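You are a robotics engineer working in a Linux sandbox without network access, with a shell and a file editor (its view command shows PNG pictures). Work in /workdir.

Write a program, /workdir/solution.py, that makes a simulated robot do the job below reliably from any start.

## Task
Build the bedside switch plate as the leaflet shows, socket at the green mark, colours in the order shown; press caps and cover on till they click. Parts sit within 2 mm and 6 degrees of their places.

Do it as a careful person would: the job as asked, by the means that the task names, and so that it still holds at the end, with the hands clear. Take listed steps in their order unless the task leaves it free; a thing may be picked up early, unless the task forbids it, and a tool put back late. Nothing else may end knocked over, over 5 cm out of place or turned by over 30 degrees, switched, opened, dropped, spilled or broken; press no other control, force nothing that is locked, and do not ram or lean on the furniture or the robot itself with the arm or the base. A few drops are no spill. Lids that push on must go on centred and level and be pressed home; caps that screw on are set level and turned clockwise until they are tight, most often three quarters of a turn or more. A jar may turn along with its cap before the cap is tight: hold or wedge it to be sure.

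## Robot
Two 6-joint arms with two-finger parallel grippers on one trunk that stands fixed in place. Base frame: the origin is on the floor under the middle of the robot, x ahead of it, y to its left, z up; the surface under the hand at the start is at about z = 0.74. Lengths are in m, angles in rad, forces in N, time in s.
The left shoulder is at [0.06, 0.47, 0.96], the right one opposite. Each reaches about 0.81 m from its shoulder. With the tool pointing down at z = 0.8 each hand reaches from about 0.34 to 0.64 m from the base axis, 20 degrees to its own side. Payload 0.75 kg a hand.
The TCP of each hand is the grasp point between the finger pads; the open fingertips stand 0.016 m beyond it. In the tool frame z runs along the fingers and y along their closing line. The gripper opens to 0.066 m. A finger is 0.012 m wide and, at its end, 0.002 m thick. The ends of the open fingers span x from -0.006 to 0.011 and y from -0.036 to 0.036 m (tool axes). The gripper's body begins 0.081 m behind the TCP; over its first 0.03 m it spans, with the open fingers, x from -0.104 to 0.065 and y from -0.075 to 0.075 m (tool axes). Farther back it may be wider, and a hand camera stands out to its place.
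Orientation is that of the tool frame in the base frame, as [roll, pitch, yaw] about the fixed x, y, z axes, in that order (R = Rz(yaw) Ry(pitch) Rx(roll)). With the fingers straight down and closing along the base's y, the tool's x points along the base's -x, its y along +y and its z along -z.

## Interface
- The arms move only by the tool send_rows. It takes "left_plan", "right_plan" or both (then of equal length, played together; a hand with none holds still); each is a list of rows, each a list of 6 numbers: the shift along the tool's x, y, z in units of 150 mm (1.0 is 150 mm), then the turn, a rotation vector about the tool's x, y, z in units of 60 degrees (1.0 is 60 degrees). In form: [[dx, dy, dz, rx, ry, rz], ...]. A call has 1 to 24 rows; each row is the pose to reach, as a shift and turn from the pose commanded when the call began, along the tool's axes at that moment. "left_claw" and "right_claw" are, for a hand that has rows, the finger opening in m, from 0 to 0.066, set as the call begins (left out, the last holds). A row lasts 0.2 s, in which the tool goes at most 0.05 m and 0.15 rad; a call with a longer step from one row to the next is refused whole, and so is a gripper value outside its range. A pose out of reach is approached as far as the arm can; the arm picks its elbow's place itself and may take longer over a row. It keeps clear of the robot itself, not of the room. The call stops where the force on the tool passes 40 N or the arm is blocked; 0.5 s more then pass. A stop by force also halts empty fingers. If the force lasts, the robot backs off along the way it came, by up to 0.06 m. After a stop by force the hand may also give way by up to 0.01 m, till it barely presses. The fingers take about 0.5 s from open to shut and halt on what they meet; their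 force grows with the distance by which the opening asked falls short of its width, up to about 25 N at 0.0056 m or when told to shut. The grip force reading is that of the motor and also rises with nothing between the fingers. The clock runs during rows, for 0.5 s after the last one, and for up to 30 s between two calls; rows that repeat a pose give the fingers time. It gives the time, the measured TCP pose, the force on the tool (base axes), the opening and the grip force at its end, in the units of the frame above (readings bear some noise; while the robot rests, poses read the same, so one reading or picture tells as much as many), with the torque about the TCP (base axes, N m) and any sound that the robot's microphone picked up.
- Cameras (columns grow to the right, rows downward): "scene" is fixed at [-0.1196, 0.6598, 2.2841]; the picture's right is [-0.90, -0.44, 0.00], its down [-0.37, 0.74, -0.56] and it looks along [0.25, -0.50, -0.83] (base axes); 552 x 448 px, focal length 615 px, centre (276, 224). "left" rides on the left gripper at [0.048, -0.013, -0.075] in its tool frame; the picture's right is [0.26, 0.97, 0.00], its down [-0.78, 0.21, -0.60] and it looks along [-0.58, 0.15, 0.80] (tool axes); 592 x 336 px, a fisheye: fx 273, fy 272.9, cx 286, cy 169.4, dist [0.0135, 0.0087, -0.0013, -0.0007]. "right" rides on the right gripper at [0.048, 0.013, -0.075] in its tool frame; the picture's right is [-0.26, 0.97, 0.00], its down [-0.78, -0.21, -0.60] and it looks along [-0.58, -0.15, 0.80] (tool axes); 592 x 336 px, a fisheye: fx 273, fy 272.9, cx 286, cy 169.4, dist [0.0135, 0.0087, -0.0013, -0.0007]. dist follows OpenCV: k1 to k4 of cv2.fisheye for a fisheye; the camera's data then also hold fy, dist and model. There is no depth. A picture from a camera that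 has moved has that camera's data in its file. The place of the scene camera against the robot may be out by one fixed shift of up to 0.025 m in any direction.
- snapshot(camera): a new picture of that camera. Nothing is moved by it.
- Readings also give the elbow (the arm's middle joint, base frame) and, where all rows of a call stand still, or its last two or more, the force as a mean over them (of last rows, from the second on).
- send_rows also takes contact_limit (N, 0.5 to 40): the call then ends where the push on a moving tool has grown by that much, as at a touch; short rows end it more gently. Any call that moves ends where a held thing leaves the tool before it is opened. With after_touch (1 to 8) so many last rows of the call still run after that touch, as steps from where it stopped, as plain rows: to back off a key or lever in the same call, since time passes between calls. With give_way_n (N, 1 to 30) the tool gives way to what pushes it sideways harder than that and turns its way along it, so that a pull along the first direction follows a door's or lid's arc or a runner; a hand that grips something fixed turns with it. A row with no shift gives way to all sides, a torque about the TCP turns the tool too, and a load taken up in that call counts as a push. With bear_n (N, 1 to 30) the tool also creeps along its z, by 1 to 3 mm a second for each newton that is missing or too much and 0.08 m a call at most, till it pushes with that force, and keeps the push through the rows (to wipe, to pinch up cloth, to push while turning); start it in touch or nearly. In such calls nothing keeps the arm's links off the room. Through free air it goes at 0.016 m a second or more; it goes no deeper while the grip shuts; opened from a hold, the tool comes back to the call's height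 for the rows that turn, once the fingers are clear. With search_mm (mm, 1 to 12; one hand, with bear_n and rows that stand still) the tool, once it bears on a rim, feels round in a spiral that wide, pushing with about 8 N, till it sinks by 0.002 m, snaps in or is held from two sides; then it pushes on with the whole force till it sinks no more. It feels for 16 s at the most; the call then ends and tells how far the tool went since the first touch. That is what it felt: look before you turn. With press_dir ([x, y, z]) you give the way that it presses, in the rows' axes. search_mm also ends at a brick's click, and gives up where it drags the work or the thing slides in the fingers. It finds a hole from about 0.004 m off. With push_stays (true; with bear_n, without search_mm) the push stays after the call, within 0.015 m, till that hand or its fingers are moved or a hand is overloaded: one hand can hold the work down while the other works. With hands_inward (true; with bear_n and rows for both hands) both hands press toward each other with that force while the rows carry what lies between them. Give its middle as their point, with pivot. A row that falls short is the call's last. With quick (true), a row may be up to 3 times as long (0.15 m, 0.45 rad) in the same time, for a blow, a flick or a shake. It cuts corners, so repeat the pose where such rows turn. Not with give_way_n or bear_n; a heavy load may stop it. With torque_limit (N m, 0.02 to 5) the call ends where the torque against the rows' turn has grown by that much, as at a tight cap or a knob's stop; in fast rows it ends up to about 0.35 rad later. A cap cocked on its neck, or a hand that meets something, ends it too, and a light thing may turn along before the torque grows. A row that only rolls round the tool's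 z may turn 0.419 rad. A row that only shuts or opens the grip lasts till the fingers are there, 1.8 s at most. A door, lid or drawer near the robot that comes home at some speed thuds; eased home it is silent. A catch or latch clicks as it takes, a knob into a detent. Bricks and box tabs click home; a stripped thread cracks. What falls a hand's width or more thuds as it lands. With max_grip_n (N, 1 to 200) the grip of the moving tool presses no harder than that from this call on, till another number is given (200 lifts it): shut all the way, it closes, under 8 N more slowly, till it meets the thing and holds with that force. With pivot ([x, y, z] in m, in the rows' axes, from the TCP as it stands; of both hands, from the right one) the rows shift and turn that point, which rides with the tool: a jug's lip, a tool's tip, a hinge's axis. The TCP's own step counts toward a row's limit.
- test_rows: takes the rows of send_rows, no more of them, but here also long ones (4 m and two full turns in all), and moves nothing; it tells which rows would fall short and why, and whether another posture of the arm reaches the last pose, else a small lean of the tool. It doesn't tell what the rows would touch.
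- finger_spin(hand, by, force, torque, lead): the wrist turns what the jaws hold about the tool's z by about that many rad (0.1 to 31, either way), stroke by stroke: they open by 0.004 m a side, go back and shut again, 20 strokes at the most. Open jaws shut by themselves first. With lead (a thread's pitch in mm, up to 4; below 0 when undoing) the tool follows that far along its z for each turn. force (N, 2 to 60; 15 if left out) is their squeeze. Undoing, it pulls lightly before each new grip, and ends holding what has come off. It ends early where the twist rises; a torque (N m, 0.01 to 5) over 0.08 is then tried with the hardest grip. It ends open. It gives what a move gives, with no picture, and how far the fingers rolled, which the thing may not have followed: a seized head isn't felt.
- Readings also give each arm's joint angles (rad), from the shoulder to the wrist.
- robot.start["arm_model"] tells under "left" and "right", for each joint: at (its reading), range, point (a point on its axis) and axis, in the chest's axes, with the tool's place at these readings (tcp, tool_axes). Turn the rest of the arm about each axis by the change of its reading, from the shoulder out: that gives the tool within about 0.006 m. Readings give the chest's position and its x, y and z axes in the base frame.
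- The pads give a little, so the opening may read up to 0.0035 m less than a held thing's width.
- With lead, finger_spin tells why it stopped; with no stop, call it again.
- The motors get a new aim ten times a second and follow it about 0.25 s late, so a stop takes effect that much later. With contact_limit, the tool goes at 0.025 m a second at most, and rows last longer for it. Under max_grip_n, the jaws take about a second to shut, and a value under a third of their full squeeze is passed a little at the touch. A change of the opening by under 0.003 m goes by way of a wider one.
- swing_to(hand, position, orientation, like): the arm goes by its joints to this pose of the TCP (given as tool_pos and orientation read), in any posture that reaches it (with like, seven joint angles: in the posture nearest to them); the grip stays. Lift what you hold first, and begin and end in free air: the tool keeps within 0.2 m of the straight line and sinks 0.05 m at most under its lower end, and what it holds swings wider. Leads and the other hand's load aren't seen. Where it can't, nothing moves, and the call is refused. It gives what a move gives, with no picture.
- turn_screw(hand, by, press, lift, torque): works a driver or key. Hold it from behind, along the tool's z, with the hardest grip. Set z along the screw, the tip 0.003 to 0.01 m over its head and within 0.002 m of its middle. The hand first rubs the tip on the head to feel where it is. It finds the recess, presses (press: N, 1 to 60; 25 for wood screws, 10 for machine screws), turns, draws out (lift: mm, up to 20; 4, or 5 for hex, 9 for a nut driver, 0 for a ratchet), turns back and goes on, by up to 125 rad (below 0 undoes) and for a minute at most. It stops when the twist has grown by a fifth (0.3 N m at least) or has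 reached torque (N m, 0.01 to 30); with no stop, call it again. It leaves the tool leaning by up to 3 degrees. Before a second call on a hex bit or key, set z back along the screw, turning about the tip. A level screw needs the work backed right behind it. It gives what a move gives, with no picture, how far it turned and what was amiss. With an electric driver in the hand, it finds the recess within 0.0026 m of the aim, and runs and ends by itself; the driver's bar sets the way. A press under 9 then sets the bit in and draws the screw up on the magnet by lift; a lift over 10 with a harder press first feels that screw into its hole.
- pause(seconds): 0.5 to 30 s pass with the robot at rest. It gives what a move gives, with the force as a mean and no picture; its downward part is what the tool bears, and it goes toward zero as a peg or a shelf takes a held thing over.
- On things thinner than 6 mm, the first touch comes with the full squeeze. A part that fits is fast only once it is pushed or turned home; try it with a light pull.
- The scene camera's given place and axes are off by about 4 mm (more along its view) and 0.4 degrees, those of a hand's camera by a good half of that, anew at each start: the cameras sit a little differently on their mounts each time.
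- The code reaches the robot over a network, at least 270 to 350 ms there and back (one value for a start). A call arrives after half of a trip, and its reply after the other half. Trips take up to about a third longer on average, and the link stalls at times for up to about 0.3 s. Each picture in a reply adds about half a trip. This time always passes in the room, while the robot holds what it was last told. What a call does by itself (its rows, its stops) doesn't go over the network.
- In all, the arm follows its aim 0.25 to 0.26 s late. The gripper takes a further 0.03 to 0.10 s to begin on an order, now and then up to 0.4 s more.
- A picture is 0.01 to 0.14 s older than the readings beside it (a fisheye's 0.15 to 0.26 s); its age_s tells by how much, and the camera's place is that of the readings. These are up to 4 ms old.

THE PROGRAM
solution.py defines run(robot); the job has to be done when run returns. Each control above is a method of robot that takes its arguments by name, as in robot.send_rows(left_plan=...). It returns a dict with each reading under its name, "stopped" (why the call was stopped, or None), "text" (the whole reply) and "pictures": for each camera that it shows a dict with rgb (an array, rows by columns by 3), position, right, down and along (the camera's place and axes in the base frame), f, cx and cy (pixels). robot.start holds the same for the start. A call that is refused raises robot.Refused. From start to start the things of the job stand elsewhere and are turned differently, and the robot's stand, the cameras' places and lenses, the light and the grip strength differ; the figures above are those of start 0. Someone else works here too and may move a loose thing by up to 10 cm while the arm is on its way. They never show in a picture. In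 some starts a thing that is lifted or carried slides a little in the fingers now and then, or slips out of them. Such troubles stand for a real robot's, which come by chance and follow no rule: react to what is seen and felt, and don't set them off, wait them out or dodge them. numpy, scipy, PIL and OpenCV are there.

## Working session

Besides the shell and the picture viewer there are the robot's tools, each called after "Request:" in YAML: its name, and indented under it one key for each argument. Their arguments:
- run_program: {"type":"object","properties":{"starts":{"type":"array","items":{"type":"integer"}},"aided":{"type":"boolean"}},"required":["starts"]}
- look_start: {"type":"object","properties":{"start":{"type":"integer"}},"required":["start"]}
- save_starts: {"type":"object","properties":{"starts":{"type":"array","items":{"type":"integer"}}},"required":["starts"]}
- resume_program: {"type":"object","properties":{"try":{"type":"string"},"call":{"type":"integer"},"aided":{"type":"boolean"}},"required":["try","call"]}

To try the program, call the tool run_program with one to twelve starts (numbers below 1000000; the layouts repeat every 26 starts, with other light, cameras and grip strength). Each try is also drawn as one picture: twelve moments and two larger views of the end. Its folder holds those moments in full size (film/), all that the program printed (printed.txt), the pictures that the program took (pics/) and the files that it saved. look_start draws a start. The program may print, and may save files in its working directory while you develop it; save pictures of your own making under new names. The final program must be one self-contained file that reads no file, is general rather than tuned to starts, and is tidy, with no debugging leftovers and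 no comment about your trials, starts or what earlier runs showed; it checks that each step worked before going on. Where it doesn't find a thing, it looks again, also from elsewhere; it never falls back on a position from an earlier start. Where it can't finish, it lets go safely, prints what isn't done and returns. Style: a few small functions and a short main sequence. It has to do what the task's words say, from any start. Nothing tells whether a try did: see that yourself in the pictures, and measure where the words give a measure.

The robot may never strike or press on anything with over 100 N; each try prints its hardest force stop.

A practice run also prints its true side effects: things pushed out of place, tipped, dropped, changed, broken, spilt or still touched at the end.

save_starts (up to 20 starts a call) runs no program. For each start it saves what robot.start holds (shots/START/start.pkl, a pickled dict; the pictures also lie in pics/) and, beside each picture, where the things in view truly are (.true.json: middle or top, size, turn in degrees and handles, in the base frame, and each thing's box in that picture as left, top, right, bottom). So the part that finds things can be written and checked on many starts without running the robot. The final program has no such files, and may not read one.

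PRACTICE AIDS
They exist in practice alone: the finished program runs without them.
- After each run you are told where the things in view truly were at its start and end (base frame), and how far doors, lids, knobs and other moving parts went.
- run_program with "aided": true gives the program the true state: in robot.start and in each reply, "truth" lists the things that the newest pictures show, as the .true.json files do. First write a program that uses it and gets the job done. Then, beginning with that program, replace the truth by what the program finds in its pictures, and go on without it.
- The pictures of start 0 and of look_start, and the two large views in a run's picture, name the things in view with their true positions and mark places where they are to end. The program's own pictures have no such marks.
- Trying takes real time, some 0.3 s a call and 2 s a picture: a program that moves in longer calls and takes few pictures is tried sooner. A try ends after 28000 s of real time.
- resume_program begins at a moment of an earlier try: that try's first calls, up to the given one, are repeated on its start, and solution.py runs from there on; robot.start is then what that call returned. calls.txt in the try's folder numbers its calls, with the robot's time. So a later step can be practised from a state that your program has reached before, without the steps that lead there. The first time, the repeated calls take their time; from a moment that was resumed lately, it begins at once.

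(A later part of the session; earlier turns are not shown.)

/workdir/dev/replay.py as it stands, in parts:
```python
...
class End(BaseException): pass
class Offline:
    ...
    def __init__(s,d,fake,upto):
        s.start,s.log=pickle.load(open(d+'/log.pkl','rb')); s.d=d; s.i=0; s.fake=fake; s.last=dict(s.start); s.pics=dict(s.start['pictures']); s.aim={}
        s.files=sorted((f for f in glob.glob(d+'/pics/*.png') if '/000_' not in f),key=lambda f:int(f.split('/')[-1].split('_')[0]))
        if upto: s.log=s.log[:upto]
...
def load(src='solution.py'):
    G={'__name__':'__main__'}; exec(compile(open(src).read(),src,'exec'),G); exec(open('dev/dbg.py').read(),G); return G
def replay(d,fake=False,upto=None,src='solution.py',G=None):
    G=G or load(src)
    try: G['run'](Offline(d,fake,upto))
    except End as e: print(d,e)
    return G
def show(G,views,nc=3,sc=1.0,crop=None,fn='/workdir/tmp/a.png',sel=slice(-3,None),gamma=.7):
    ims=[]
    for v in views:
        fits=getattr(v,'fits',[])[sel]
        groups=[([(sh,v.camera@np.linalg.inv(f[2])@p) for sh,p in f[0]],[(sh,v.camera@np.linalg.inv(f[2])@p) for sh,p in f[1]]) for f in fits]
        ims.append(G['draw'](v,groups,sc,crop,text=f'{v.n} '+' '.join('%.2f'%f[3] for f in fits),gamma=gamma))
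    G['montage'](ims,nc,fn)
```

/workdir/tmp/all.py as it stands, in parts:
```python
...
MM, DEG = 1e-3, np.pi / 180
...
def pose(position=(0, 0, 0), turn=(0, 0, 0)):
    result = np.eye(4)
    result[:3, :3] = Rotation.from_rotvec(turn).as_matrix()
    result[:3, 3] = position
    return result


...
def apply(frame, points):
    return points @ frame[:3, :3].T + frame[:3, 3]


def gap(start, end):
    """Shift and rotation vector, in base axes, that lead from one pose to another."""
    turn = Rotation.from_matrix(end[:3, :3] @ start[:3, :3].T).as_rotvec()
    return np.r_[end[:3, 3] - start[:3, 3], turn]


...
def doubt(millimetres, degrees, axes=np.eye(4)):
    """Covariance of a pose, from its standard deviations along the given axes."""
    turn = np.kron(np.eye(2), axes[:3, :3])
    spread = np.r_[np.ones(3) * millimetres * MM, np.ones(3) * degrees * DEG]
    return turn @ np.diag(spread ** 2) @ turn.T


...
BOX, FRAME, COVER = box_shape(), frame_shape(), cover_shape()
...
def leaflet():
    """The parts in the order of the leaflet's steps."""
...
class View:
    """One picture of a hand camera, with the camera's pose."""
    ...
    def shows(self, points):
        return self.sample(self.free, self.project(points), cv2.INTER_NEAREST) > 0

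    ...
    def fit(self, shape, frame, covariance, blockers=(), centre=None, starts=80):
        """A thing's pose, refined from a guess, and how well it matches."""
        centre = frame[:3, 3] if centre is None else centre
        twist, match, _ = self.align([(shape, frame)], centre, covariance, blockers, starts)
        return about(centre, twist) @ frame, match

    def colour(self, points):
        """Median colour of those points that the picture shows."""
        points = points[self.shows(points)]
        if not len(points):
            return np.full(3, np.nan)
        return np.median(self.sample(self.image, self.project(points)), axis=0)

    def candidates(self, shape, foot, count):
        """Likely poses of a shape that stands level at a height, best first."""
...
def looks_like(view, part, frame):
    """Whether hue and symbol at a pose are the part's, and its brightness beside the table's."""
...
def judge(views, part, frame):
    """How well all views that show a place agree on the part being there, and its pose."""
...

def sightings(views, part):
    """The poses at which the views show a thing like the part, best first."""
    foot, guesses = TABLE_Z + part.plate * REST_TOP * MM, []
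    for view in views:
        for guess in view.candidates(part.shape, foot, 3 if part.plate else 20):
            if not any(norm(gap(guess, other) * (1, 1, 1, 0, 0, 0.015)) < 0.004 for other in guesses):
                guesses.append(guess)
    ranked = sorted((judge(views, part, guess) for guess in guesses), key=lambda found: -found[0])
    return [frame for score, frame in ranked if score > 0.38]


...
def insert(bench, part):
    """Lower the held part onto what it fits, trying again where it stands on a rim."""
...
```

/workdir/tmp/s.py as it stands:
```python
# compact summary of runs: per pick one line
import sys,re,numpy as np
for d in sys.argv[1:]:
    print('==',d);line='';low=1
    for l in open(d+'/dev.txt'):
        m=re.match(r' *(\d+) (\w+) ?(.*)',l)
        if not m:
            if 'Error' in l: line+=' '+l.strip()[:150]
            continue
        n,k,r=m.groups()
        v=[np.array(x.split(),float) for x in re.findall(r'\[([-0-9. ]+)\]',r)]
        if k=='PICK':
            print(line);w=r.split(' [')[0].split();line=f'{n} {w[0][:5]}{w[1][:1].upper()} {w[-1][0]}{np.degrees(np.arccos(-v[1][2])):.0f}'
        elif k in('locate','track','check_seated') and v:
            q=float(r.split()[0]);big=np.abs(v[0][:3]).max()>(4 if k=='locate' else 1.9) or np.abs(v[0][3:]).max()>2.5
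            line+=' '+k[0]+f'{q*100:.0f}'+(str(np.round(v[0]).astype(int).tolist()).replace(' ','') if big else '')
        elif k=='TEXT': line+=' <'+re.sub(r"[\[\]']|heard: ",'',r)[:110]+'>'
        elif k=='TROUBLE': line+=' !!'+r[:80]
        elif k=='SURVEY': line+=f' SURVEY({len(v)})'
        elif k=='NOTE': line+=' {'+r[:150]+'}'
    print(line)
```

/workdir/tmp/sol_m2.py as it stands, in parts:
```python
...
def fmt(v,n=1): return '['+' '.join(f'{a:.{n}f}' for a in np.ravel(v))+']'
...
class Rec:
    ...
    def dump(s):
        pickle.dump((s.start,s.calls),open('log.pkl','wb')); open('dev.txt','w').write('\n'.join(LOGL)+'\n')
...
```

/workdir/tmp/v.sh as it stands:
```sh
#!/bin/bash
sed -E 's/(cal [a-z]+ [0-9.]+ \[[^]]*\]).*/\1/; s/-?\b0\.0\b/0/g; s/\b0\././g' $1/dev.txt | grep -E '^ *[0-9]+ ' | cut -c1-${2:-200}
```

```bash
cd /workdir && cp solution.py tmp/sol_012.py; python3 tmp/s.py runs/012_*; tmp/v.sh runs/012_start3 130 | tail -36 | grep -v ' cal ';  tmp/v.sh runs/012_start0 130 | awk '$1>=37 && $1<=75' | grep -v ' cal '
```

```text
== runs/012_start0
 SURVEY(8) SURVEY(16)
37 gridF r0 l65 l63 t60 t64 t67 t64 c65
57 sockeM l44 l74 l70 t57[0,5,0,1,0,-1] t67
71 sockeM r0 l60 l58 t55 t59 t59 t57 t51 t53 t52 t55 t54 t55 t56 t53 t54 t56 t53 t52 t56 t52 t56 t59 t53 t54 !!it does not go in
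== runs/012_start14
 SURVEY(8) SURVEY(16)
37 gridF r0 l85 l84 t79 t86 t84 t86 c88
57 sockeM l44 !!it is no longer where it was seen l14 SURVEY(15) !!no hand reaches it
== runs/012_start3
 SURVEY(8) SURVEY(16)
35 gridF r0 l87 l87 t83 t84 t86 t88 c89
55 sockeM l56 l84 l83 t61 t81[0,-1,-1,-4,0,0]
69 sockeM r11 l61[0,9,0,0,0,0] l60 t51 t55 t55 t54 c76
90 switcM l28 l70[2,-5,0,0,0,0] l64 t73 t71
104 switcM r0 l66[2,4,0,0,1,0] l71 t72 t75 t75 t75 c78
125 switcM l40 l68 l71 t75 t75
139 switcM r0 l75 l71 t72 t74 t77 t74 c77
160 switcM l24 l77 l63 t74 t65
174 switcM r0 l76 l71 t74 t73 t74 t74 c78
195 switcM l16 l82 l79 t70[2,-1,0,0,0,0] t76
209 switcM r0 l75 l75 t73 t72 t73 t73 c71
230 switcM r24 l71 l66 t76 t78
243 switcM r0 l73 l74 t72 t72 t75 t73 c70
263 lampM l32 l78 l76 t81 t78
277 lampM r0 l75 l72 t73[-3,0,0,0,0,0] t75 t75 t74 c80
298 sockeF r11 l89 l75 t71 t82 t79 t79 <snap> c81
318 redR r0 l68 l61 t55 t66 t66 t64 <snap> c65
338 blackR r0 l67 l62 t61 t74 t73 t72 t74 t69 t74 t73 t71 t71 <snap> c58
373 whiteR r0 l88 l82 t82 t83 t86 t85 <snap> c87
393 blueR r16 l80 l81 t92[-1,0,-1,0,4,0] t94 t93 t94 t95 t95 t94 t93 <snap> c81
423 blackR r0 l72 l66 t70 t76 t70 t75 <snap> c66
443 orangL r0 l92 l85 t86 t89 t88 t78 <snap> c73
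462 coverP r0 l84[-2,-5,-1,0,-1,0] l82 t83 t81 t73 t74 t74 t75 t81 <pop> <snap>
== runs/012_start9
 SURVEY(6) SURVEY(14)
35 gridF r0 l85 l84 t78 t83 t82 t85 c87 SURVEY(13) SURVEY(14)
76 sockeM l0 !!it is no longer where it was seen l33[3,2,0,0,0,-3] SURVEY(13) SURVEY(13)
100 sockeM l0 !!it is no longer where it was seen l33[4,3,0,0,0,4] SURVEY(13) SURVEY(14) SURVEY(15)
134 sockeM l56 l79 l77 !!the fingers did not close on it
 464 locate .84 [-1.7 -4.8 -1.3 .2 -.6 -.3]
 465 move r [294.3 -319.0 794.0] miss [.4 .4 1.6 .3 -.5 -.1] F [3 0 7] o31.0
 466 locate .82 [-1.2 .3 -.3 .2 -.2 0]
 467 move r [294.6 -317.7 773.5] miss [1.1 .1 .3 .3 -.1 -.1] F [1 1 6] o31.0
 469 move r [295.5 -317.8 785.7] miss [3.7 2.5 1.5 .3 -.5 .1] F [-2 -1 -12] o20.9
 470 track .83 [.3 .6 .6 -.3 .2 .1]
 471 move r [493.3 -184.4 851.0] miss [-1.4 -1.0 -5.7 -.1 .5 -.4] F [-18 -12 -1] o20.9
 472 track .81 [-.5 -.2 .1 .3 -.1 0]
 473 move r [493.5 -185.0 841.1] miss [-.4 -1.0 -2.7 -.4 .3 0] F [-6 -5 2] o20.9
 474 track .73 [1.0 -.3 -.3 -.2 .1 0]
 475 move r [493.8 -184.1 835.3] miss [.2 -.9 .7 -.2 .2 -.2] F [1 -0 3] o20.9
 476 track .74 [.2 -.2 -1.1 -.2 0 0]
 477 move r [493.9 -183.8 831.2] miss [.8 -.1 1.0 0 0 0] F [4 2 5] o20.9
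 478 track .74 [-.3 0 1.8 0 -.3 -.3]
 479 move r [493.9 -184.4 825.4] miss [.6 .3 2.5 .1 .1 .2] F [9 7 10] o20.9
 480 track .75 [.7 .1 -.2 -.5 .4 .3]
 481 move r [493.7 -183.4 821.3] miss [.7 -.9 4.1 .3 -.2 -.1] F [4 2 11] o20.9
 482 track .81 [0 -.1 -.4 .1 0 0]
 483 TEXT ['heard: pop']
 484 move r [491.6 -183.2 857.3] miss [-.8 -.5 -5.9 -.6 .7 .1] F [-2 -1 -8] o25.8
 486 move r [528.2 -185.7 836.6] miss [-.2 1.3 1.1 .1 -.1 0] F [-22 -13 -0] o61.8
 487 TEXT ['heard: snap']
 487 move r [528.2 -185.7 814.6] miss [-.1 .2 10.1 .3 -.4 .1] F [-4 -1 17] o62.6
 488 move r [528.2 -185.7 858.6] miss [-.8 -.8 -5.1 -.3 .6 0] F [-1 -1 -8] o61.8
 490 move r [445.0 -186.1 836.5] miss [.9 -.2 4.0 .4 -.3 .1] F [13 11 -4] o61.8
  37 SURVEY 48s grid fra[336 -61 -90]; socket m[592 -17 -112]; switch m[455 167 -84]; switch m[504 52 -86]; switch m[531 125 -90];
  37 PICK grid frame right [336 -61 752 0 -0 -90] z [-.00 -.00 -1.00] 46.199999999999996
  38 move r [338.6 -61.2 822.7] miss [-.1 -3.9 -1.6 .1 -.1 -.3] F [-8 -13 2] o66.0
  39 locate .65 [2.3 -.7 -.2 -.3 0 .1]
  40 move r [338.1 -63.4 787.5] miss [-3.9 -4.4 -6.5 -.9 .7 0] F [-5 -7 4] o55.1
  41 locate .63 [.1 .4 0 -.1 -.3 -.1]
  42 move r [338.5 -63.5 767.4] miss [.9 .9 .2 .1 .1 -.1] F [-7 -11 4] o55.1
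  44 move r [340.3 -61.2 779.9] miss [-.6 -.3 -6.4 -.6 .4 0] F [4 7 -8] o45.2
  45 track .60 [.1 1.1 -.3 .1 -.2 .2]
  46 move r [497.9 -202.6 839.3] miss [-1.3 0 -3.0 -.4 .5 -.2] F [-16 -9 -0] o45.2
  47 track .64 [0 -.1 .1 0 -.1 0]
  48 move r [498.0 -202.7 827.2] miss [.8 1.8 .2 .3 0 .2] F [3 2 4] o45.2
  49 track .67 [-.1 -.1 -.1 .1 -.1 0]
  50 move r [498.1 -202.8 819.3] miss [.9 .9 .1 0 -.1 -.2] F [2 2 4] o45.2
  51 track .64 [.2 -.1 -.1 -.1 .2 0]
  52 move r [498.1 -202.5 808.9] miss [-1.7 .7 .6 .1 .2 .1] F [-2 -3 4] o45.2
  53 move r [496.4 -201.8 803.4] miss [.1 -.2 3.7 -.1 .1 .1] F [-14 -10 8] o45.2
  55 move r [497.1 -201.4 835.9] miss [-.6 -.9 -4.4 -.3 .4 -.2] F [4 2 -7] o54.1
  57 check_seated .65 [-.5 -1.6 -.6 -.5 -.6 .2]
  57 PICK socket module left [592 -17 740 -0 0 -112] z [-.00 .69 -.72] 36.2
  58 move r [379.6 -406.7 876.6] miss [1.7 .5 4.2 -.1 -.7 -.1] F [10 3 -2] o66.0
  59 move l [548.5 .3 823.6] miss [.3 .7 .5 .7 .1 0] F [-13 14 5] o66.0
  60 locate .74 [-.9 -1.1 1.1 .3 .1 .3]
  61 move l [569.9 -7.5 799.3] miss [-.6 -.3 -2.5 -.1 .1 -.1] F [-14 15 4] o44.9
  62 locate .70 [.4 .6 -.4 .3 .1 -.1]
  63 move l [583.0 -13.2 784.5] miss [-.4 .1 .9 -.1 0 .4] F [-16 18 6] o44.9
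  65 move l [583.4 -12.7 798.0] miss [-2.1 2.5 -11.0 .8 .8 .2] F [6 -6 -7] o35.4
  66 track .57 [.1 4.8 -.2 1.0 -.1 -.7]
  67 move l [376.6 -27.0 798.1] miss [-5.0 -3.2 3.0 -.1 0 -.6] F [-6 15 5] o35.4
  68 track .67 [.5 .2 .3 -.1 -.3 .2]
  69 move l [376.3 -26.7 782.8] miss [1.2 -2.4 4.5 -.9 -.4 -.3] F [0 -5 6] o35.4
  71 move l [363.8 -27.2 809.3] miss [-2.8 -2.5 -2.0 -.6 0 -.2] F [6 -17 -8] o44.2
  71 PICK socket module right [390 -27 740 -0 -0 -92] z [.00 -.00 -1.00] 30.0
  72 move l [270.0 214.6 926.6] miss [1.4 -.4 6.8 -.7 -.8 .3] F [6 -11 -2] o66.0
  73 move r [390.0 -24.5 838.6] miss [-2.5 -.4 2.6 .2 -.2 .5] F [-12 -16 -0] o66.0
  74 locate .60 [1.5 .2 -.3 -.1 -.1 -.9]
  75 move r [390.3 -25.9 803.3] miss [.5 -3.2 -4.1 -.3 .3 -.3] F [-0 -1 5] o39.1
```

View /workdir/runs/012_start3/film.png

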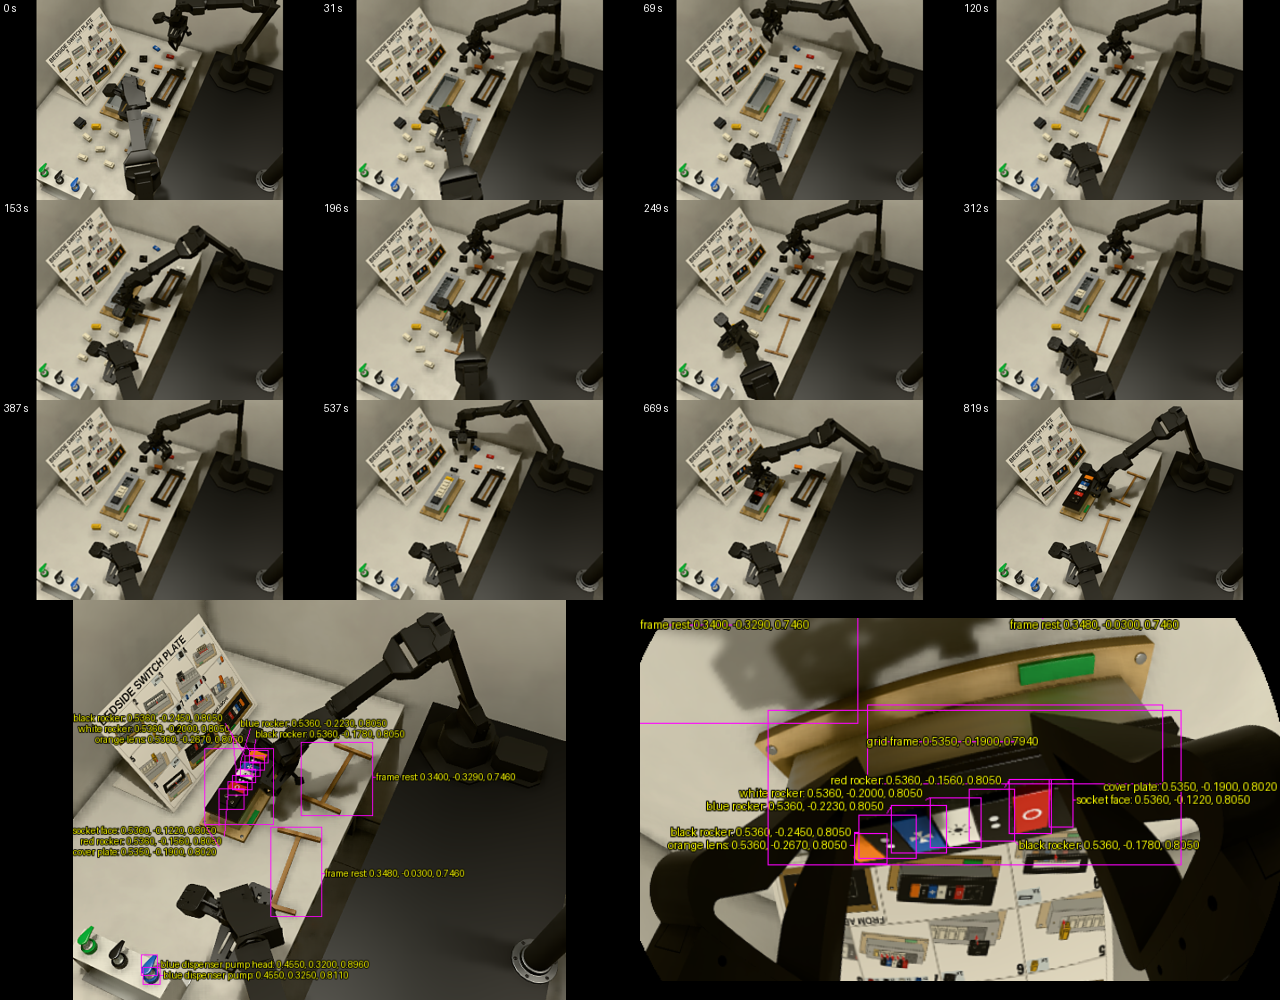

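```bash
cd /workdir && cat > tmp/sv.py <<'E'
# save the survey views of runs
import sys;sys.path.insert(0,'dev')
from replay import *
src=sys.argv[1]
for d in sys.argv[2:]:
    G=load(src);S=[]
    def sight(views,part):
        if not S or S[-1] is not views: S.append(views)
        if len(S)==2: raise End('')
        return []
    G['sightings']=sight;replay(d,G=G)
    T={}
    st,log=pickle.load(open(d+'/log.pkl','rb'))
    for r in [st]+[c[2] for c in log[:36]]:
        for t in r.get('truth') or []:
            if 'centre' in t: T[(t['name'],tuple(np.round(t['centre'],2)))]=t
    pickle.dump(([[{k:v for k,v in v.__dict__.items() if k!='fits'} for v in s] for s in S],G['B'].box,list(T.values())),open('tmp/sv_'+d.split('/')[-1]+'.pkl','wb'))
E
python3 tmp/sv.py tmp/sol_012.py runs/012_* && cat > tmp/sv2.py <<'E'
import sys;sys.path.insert(0,'dev')
from replay import *
G=load();globals().update({k:v for k,v in G.items() if k!='__name__'})
def get(f):
    S,box,T=pickle.load(open(f,'rb'));V=[]
    for s in S:
        V.append([])
        for d in s: v=View.__new__(View);v.__dict__.update(d);V[-1].append(v)
    return V,box,T
if __name__=='__main__':
    show(G,sum([get(f'tmp/sv_{n}.pkl')[0][int(sys.argv[1])] for n in sys.argv[2:]],[]),3,.8)
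E
python3 tmp/sv2.py 0 012_start0 012_start9; tmp/v.sh runs/012_start9 250 | grep -E 'SURVEY' ; tmp/v.sh runs/012_start9 130 | tail -12
```

```text
runs/012_start0 
runs/012_start14 
runs/012_start3 
runs/012_start9 
  24 SURVEY 36s grid fra[298 -24 -82]; switch m[627 148 -102]; switch m[428 174 -120]; switch m[421 82 -66]; switch m[307 151 -73]; switch m[421 2 -84]
  35 SURVEY 50s grid fra[298 -24 -82]; switch m[627 148 -102]; switch m[428 174 -120]; switch m[421 82 -66]; switch m[307 151 -73]; switch m[421 2 -84]; socket f[516 -470 -67]; red rock[452 -561 -75]; black ro[542 -406 -93]; white ro[275 -497 -91]; b
  66 SURVEY 31s switch m[628 149 -102]; switch m[426 175 -120]; switch m[421 81 -66]; switch m[307 152 -73]; switch m[421 2 -85]; socket f[516 -470 -67]; red rock[452 -561 -75]; black ro[542 -406 -93]; white ro[275 -497 -91]; blue roc[383 -528 -120];
  76 SURVEY 36s socket m[434 184 -119]; switch m[627 149 -102]; switch m[420 2 -85]; switch m[307 153 -74]; switch m[421 81 -65]; lamp mod[544 -3 -83]; socket f[516 -470 -67]; red rock[452 -561 -75]; black ro[542 -406 -93]; white ro[275 -497 -91]; bl
  90 SURVEY 32s switch m[628 150 -102]; switch m[425 176 -120]; switch m[421 82 -65]; switch m[420 2 -84]; switch m[306 152 -73]; socket f[516 -470 -67]; red rock[452 -561 -75]; black ro[542 -406 -93]; white ro[275 -497 -91]; blue roc[383 -528 -120];
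 100 SURVEY 37s socket m[433 184 -125]; switch m[627 150 -100]; switch m[420 2 -84]; switch m[420 81 -65]; switch m[307 153 -73]; socket f[516 -470 -67]; red rock[452 -561 -75]; black ro[542 -406 -93]; white ro[275 -497 -91]; blue roc[383 -528 -120];
 114 SURVEY 31s switch m[628 150 -102]; switch m[426 175 -119]; switch m[421 82 -65]; switch m[420 2 -85]; switch m[306 151 -72]; socket f[516 -470 -67]; red rock[452 -561 -75]; black ro[542 -406 -93]; white ro[275 -497 -91]; blue roc[383 -528 -120];
 124 SURVEY 35s switch m[627 149 -102]; switch m[428 174 -121]; switch m[420 2 -84]; switch m[420 81 -64]; switch m[307 152 -72]; lamp mod[544 -3 -83]; socket f[516 -470 -67]; red rock[452 -561 -75]; black ro[542 -406 -93]; white ro[275 -497 -91]; bl
 134 SURVEY 34s socket m[626 -5 -115]; switch m[628 151 -102]; switch m[426 177 -120]; switch m[420 83 -65]; switch m[306 153 -74]; switch m[421 2 -84]; lamp mod[545 -2 -83]; socket f[516 -470 -67]; red rock[452 -561 -75]; black ro[542 -406 -93]; whi
 134 cal left .00 [0 0 0 0 0 0]
 134 SURVEY 34s socket m[626 -5 -115]; switch m[628 151 -102]; switch m[426 177 -120]; switch m[420 83 -65]; switch m[306 153 -74]
 134 PICK socket module left [626 -5 741 0 0 -115] z [-.00 .83 -.56] 36.2
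 135 move l [573.1 20.0 814.2] miss [-.8 .1 .5 -.1 .1 .3] F [-3 2 5] o65.9
 136 cal left .87 [.7 2.9 -5.8 .3 .5 -.1]
 136 locate .79 [1.4 .9 .4 .6 .3 -.2]
 137 move l [599.0 6.0 794.7] miss [-1.7 .4 -1.5 .1 .3 -.2] F [-9 12 9] o45.0
 138 cal left .00 [0 0 0 0 0 0]
 138 locate .77 [-.1 -.2 .1 .6 .4 .2]
 139 move l [613.4 -1.1 783.7] miss [.1 .1 -.2 -.2 .1 -.3] F [-12 14 9] o45.0
 140 TROUBLE the fingers did not close on it
 141 Traceback (most recent call last):
```

View /workdir/tmp/a.png

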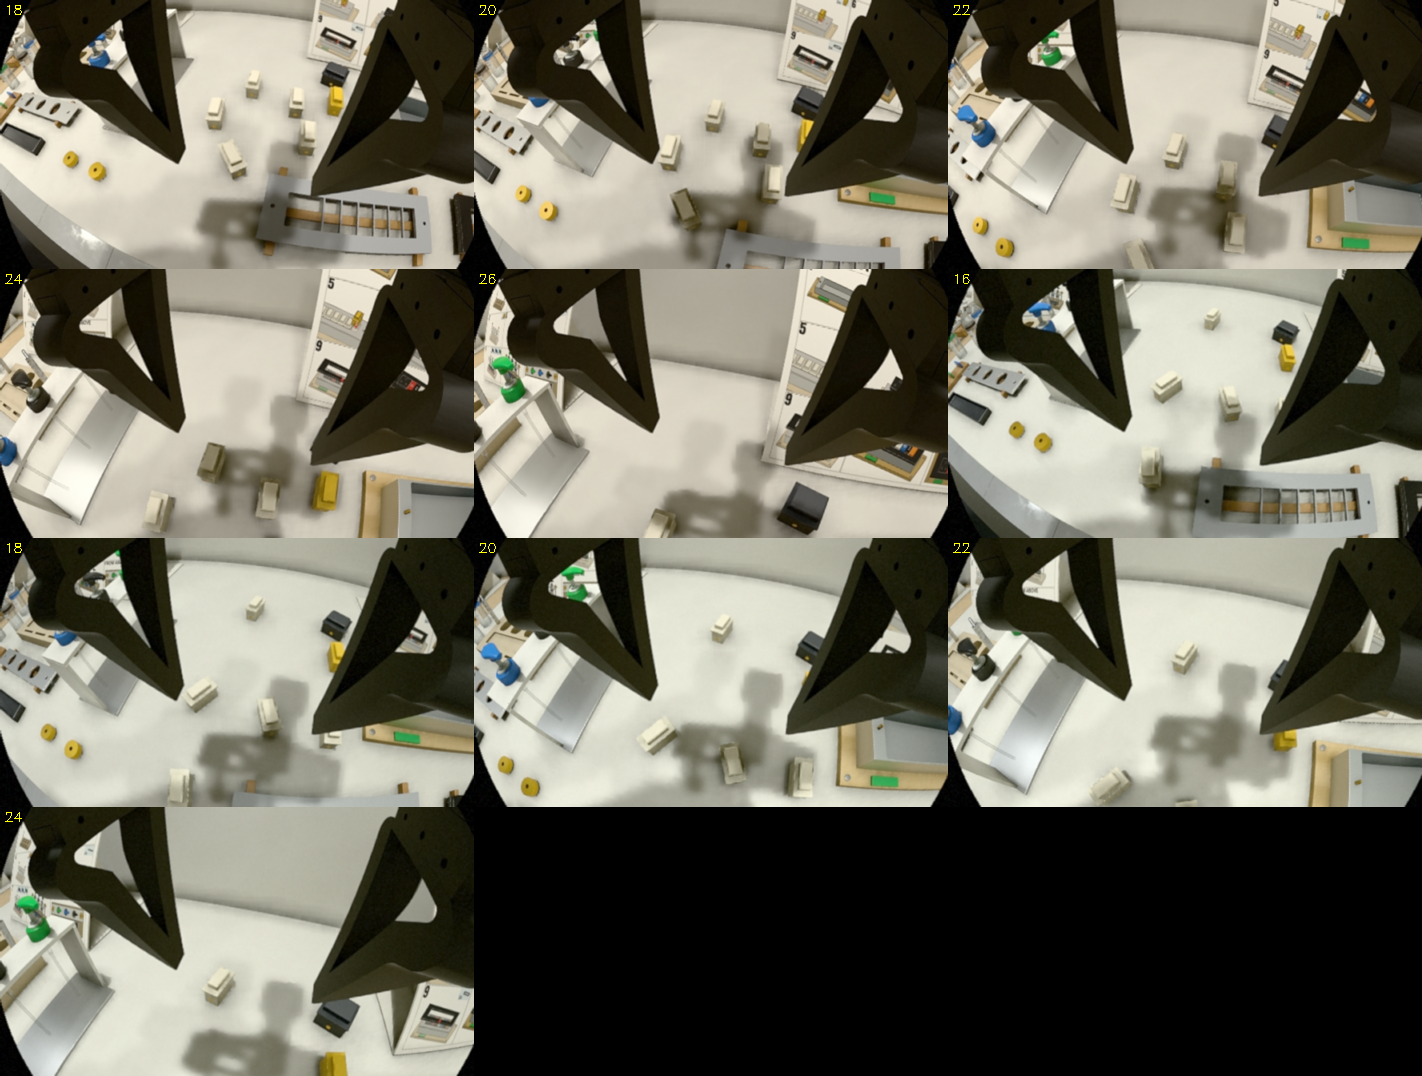

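```bash
cd /workdir && cat > tmp/d5.py <<'E'
import sys;sys.path.insert(0,'tmp')
from sv2 import *
V,box,T=get('tmp/sv_012_start0.pkl');p=leaflet()[0]
for v in V[0][:2]:
    for g in v.candidates(FRAME,.752,5):
        print(fmt(gap(np.eye(4),g)*U,0),'%.2f'%judge(V[0],p,g)[0],[('%.2f %.2f'%(w.shows(apply(g,FRAME.points)).mean(),w.fit(FRAME,g,doubt((2.5, 2.5, 0.7), (0.3, 0.3, 4)),starts=30)[1]),bool(looks_like(w,p,g)[0])) for w in V[0][:2]])
st,log=pickle.load(open('runs/012_start9/log.pkl','rb'));print(log[139][2]['left_opening'])
st,log=pickle.load(open('runs/012_start14/log.pkl','rb'))
for i,c in enumerate(log):
    for t in c[2].get('truth') or []:
        if 'socket mod' in t['name'] and c[0]=='snapshot': print(i,t['centre'],end=' ')
E
python3 tmp/d5.py
```

```text
[336 -41 752 0 0 -90] 0.22 [('0.93 0.86', False), ('0.38 0.86', False)]
[336 -83 752 0 0 -90] 0.47 [('0.93 0.61', True), ('0.34 0.61', True)]
[336 -62 752 0 0 -90] 0.50 [('0.93 0.65', True), ('0.36 0.66', True)]
[336 -107 752 0 0 -90] 0.43 [('0.90 0.56', True), ('0.32 0.60', True)]
[336 -128 752 0 0 -90] 0.13 [('0.86 0.50', False), ('0.28 0.59', True)]
[450 98 752 -0 -0 -153] 0.13 [('0.97 0.16', True), ('1.00 0.15', True)]
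[393 -142 752 -0 -0 -93] 0.07 [('0.44 0.41', False), ('0.83 0.28', True)]
[450 65 752 0 0 -90] 0.17 [('0.75 0.25', True), ('0.77 0.22', True)]
[474 107 752 -0 -0 -162] 0.12 [('1.00 0.13', True), ('1.00 0.14', True)]
[420 104 752 0 0 -33] 0.18 [('1.00 0.17', True), ('0.98 0.21', True)]
0.0427
4 [0.627, 0.075, 0.757] 6 [0.627, 0.075, 0.757] 8 [0.627, 0.075, 0.757] 10 [0.627, 0.075, 0.757] 13 [0.627, 0.075, 0.757] 15 [0.627, 0.075, 0.757] 17 [0.627, 0.075, 0.757] 19 [0.627, 0.075, 0.757] 21 [0.627, 0.075, 0.757] 23 [0.627, 0.075, 0.757] 25 [0.627, 0.075, 0.757] 28 [0.627, 0.075, 0.757] 30 [0.627, 0.075, 0.757] 32 [0.627, 0.075, 0.757] 34 [0.627, 0.075, 0.757] 36 [0.627, 0.075, 0.757] 38 [0.627, 0.075, 0.757] 40 [0.627, 0.075, 0.757] 44 [0.627, 0.075, 0.757] 46 [0.627, 0.075, 0.757] 48 [0.627, 0.075, 0.757] 50 [0.627, 0.075, 0.757] 56 [0.627, 0.075, 0.757] 59 [0.705, 0.034, 0.757] 61 [0.705, 0.034, 0.757] 63 [0.705, 0.034, 0.757] 65 [0.705, 0.034, 0.757] 67 [0.705, 0.034, 0.757] 69 [0.705, 0.034, 0.757] 70 [0.705, 0.034, 0.757] 
```

```bash
cd /workdir && cat > tmp/d6.py <<'E'
import sys;sys.path.insert(0,'tmp')
from sv2 import *
out={}
for f in sorted(glob.glob('tmp/sv_012*.pkl')):
  V,box,T=get(f)
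  for p in {p.name:p for p in leaflet()}.values():
    t=[t for t in T if p.name in t['name']][0]
    at=pose((*t['centre'][:2],.74+.012*p.plate),(0,0,t['yaw']*DEG))
    for v in V[p.clicks]:
        if v.shows(apply(at,p.shape.points)).mean()<.8: continue
        g,m=v.fit(p.shape,at,doubt((10,10,.7),(.3,.3,2)),starts=400)
        top=lambda spots: v.colour(apply(g, np.array([(x * MM, y * MM, p.shape.height) for x, y in spots]))) + 8
        end = 0.82 * (p.shape.half[1] / MM if p.plate else p.pinch[1, 1])
        body = top([(x, y) for x in (-4, 0, 4) for y in (-end, end)])
        px=v.image[v.free>0];l=px.sum(1);white=np.median(px[(l>np.percentile(l,70))&(l<np.percentile(l,90))],0)+8
        r=body/white
        out.setdefault(p.name,[]).append('%d'%(m*100)+fmt(r/r.max()*100,0)+'%d'%(r.max()*100)+('s%d'%(100*np.log(top(p.symbol).sum()/body.sum())) if p.symbol else ''))
for k,v in out.items(): print(k,' '.join(v))
E
python3 tmp/d6.py; python3 tmp/sv2.py 1 012_start14; python3 - <<'E'
import cv2
a=cv2.imread('/workdir/tmp/a.png');cv2.imwrite('/workdir/tmp/a.png',a[:269])
E
```

```text
grid frame 86[90 94 100]78 81[90 94 100]82 87[92 94 100]82 86[91 94 100]82
socket module 70[94 96 100]34 65[93 95 100]26 23[100 100 100]98 69[93 95 100]38 25[100 100 100]99 22[100 100 100]89 21[100 100 100]89 80[96 97 100]37 81[95 98 100]35 86[94 100 100]32 85[100 99 89]18 70[94 98 100]36
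switch module 52[100 97 87]81 55[100 96 82]59 56[100 96 83]61 49[100 96 85]59 46[100 99 93]100 38[100 98 90]87 35[100 92 75]58 51[100 93 74]44 73[100 98 88]75 75[100 98 90]87
lamp module 60[100 79 14]62 31[100 80 24]81 86[100 83 34]103 82[100 82 27]109 84[100 84 30]108 85[100 82 25]110 86[100 82 20]94
socket face 80[100 92 78]16s60 76[100 88 68]14s96 83[100 85 62]12s117 77[100 91 60]12s96 77[100 91 76]18s58 65[100 94 81]21s-59 71[100 90 69]12s108 73[100 86 62]10s102 84[100 97 88]15s96 67[100 94 68]17s64 60[100 92 62]14s92 62[100 94 68]15s96 72[100 91 55]13s109 90[100 98 91]22s68 61[100 100 80]17s47 51[99 100 77]18s-44 58[96 100 69]13s110 62[96 100 61]11s86 83[94 100 83]17s84
red rocker 77[100 25 16]89 75[100 25 16]75 78[100 25 13]57 75[100 25 17]91 46[100 91 91]84 69[100 25 14]55 75[100 26 16]85 74[100 29 15]51 77[100 26 15]78 77[100 27 18]95 75[100 29 14]53 77[100 25 15]89
black rocker 82[100 91 80]16s206 81[100 90 78]15s221 86[100 91 81]14s223 81[100 99 98]23s164 46[98 99 100]70s-61 86[100 96 77]19s181 78[100 94 74]16s206 81[98 100 87]23s154 74[97 100 87]23s163 68[96 100 82]15s213 78[95 100 82]15s208 74[95 100 97]28s154
white rocker 65[100 100 99]87s-210 71[100 99 95]71s-207 66[100 97 89]61s-157 70[99 100 99]92s-209
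blue rocker 78[26 57 100]87 70[23 55 100]87 69[21 54 100]60 76[19 54 100]42 85[19 53 100]60 48[28 58 100]79 70[28 58 100]86 38[50 67 100]88 75[16 54 100]60 48[99 100 100]89 80[24 55 100]87 85[20 53 100]66 42[97 96 100]70 92[19 54 100]84 74[19 55 100]50 78[17 54 100]75
orange lens 94[100 55 10]126 91[100 54 8]119 87[100 54 6]117 93[100 55 8]128 91[100 55 7]119 83[100 54 5]122 84[100 55 14]122 87[100 55 10]114 93[100 55 13]126 85[100 55 9]123 76[100 54 7]117 70[100 54 5]115
cover plate 84[94 95 100]63 86[95 97 100]48
```

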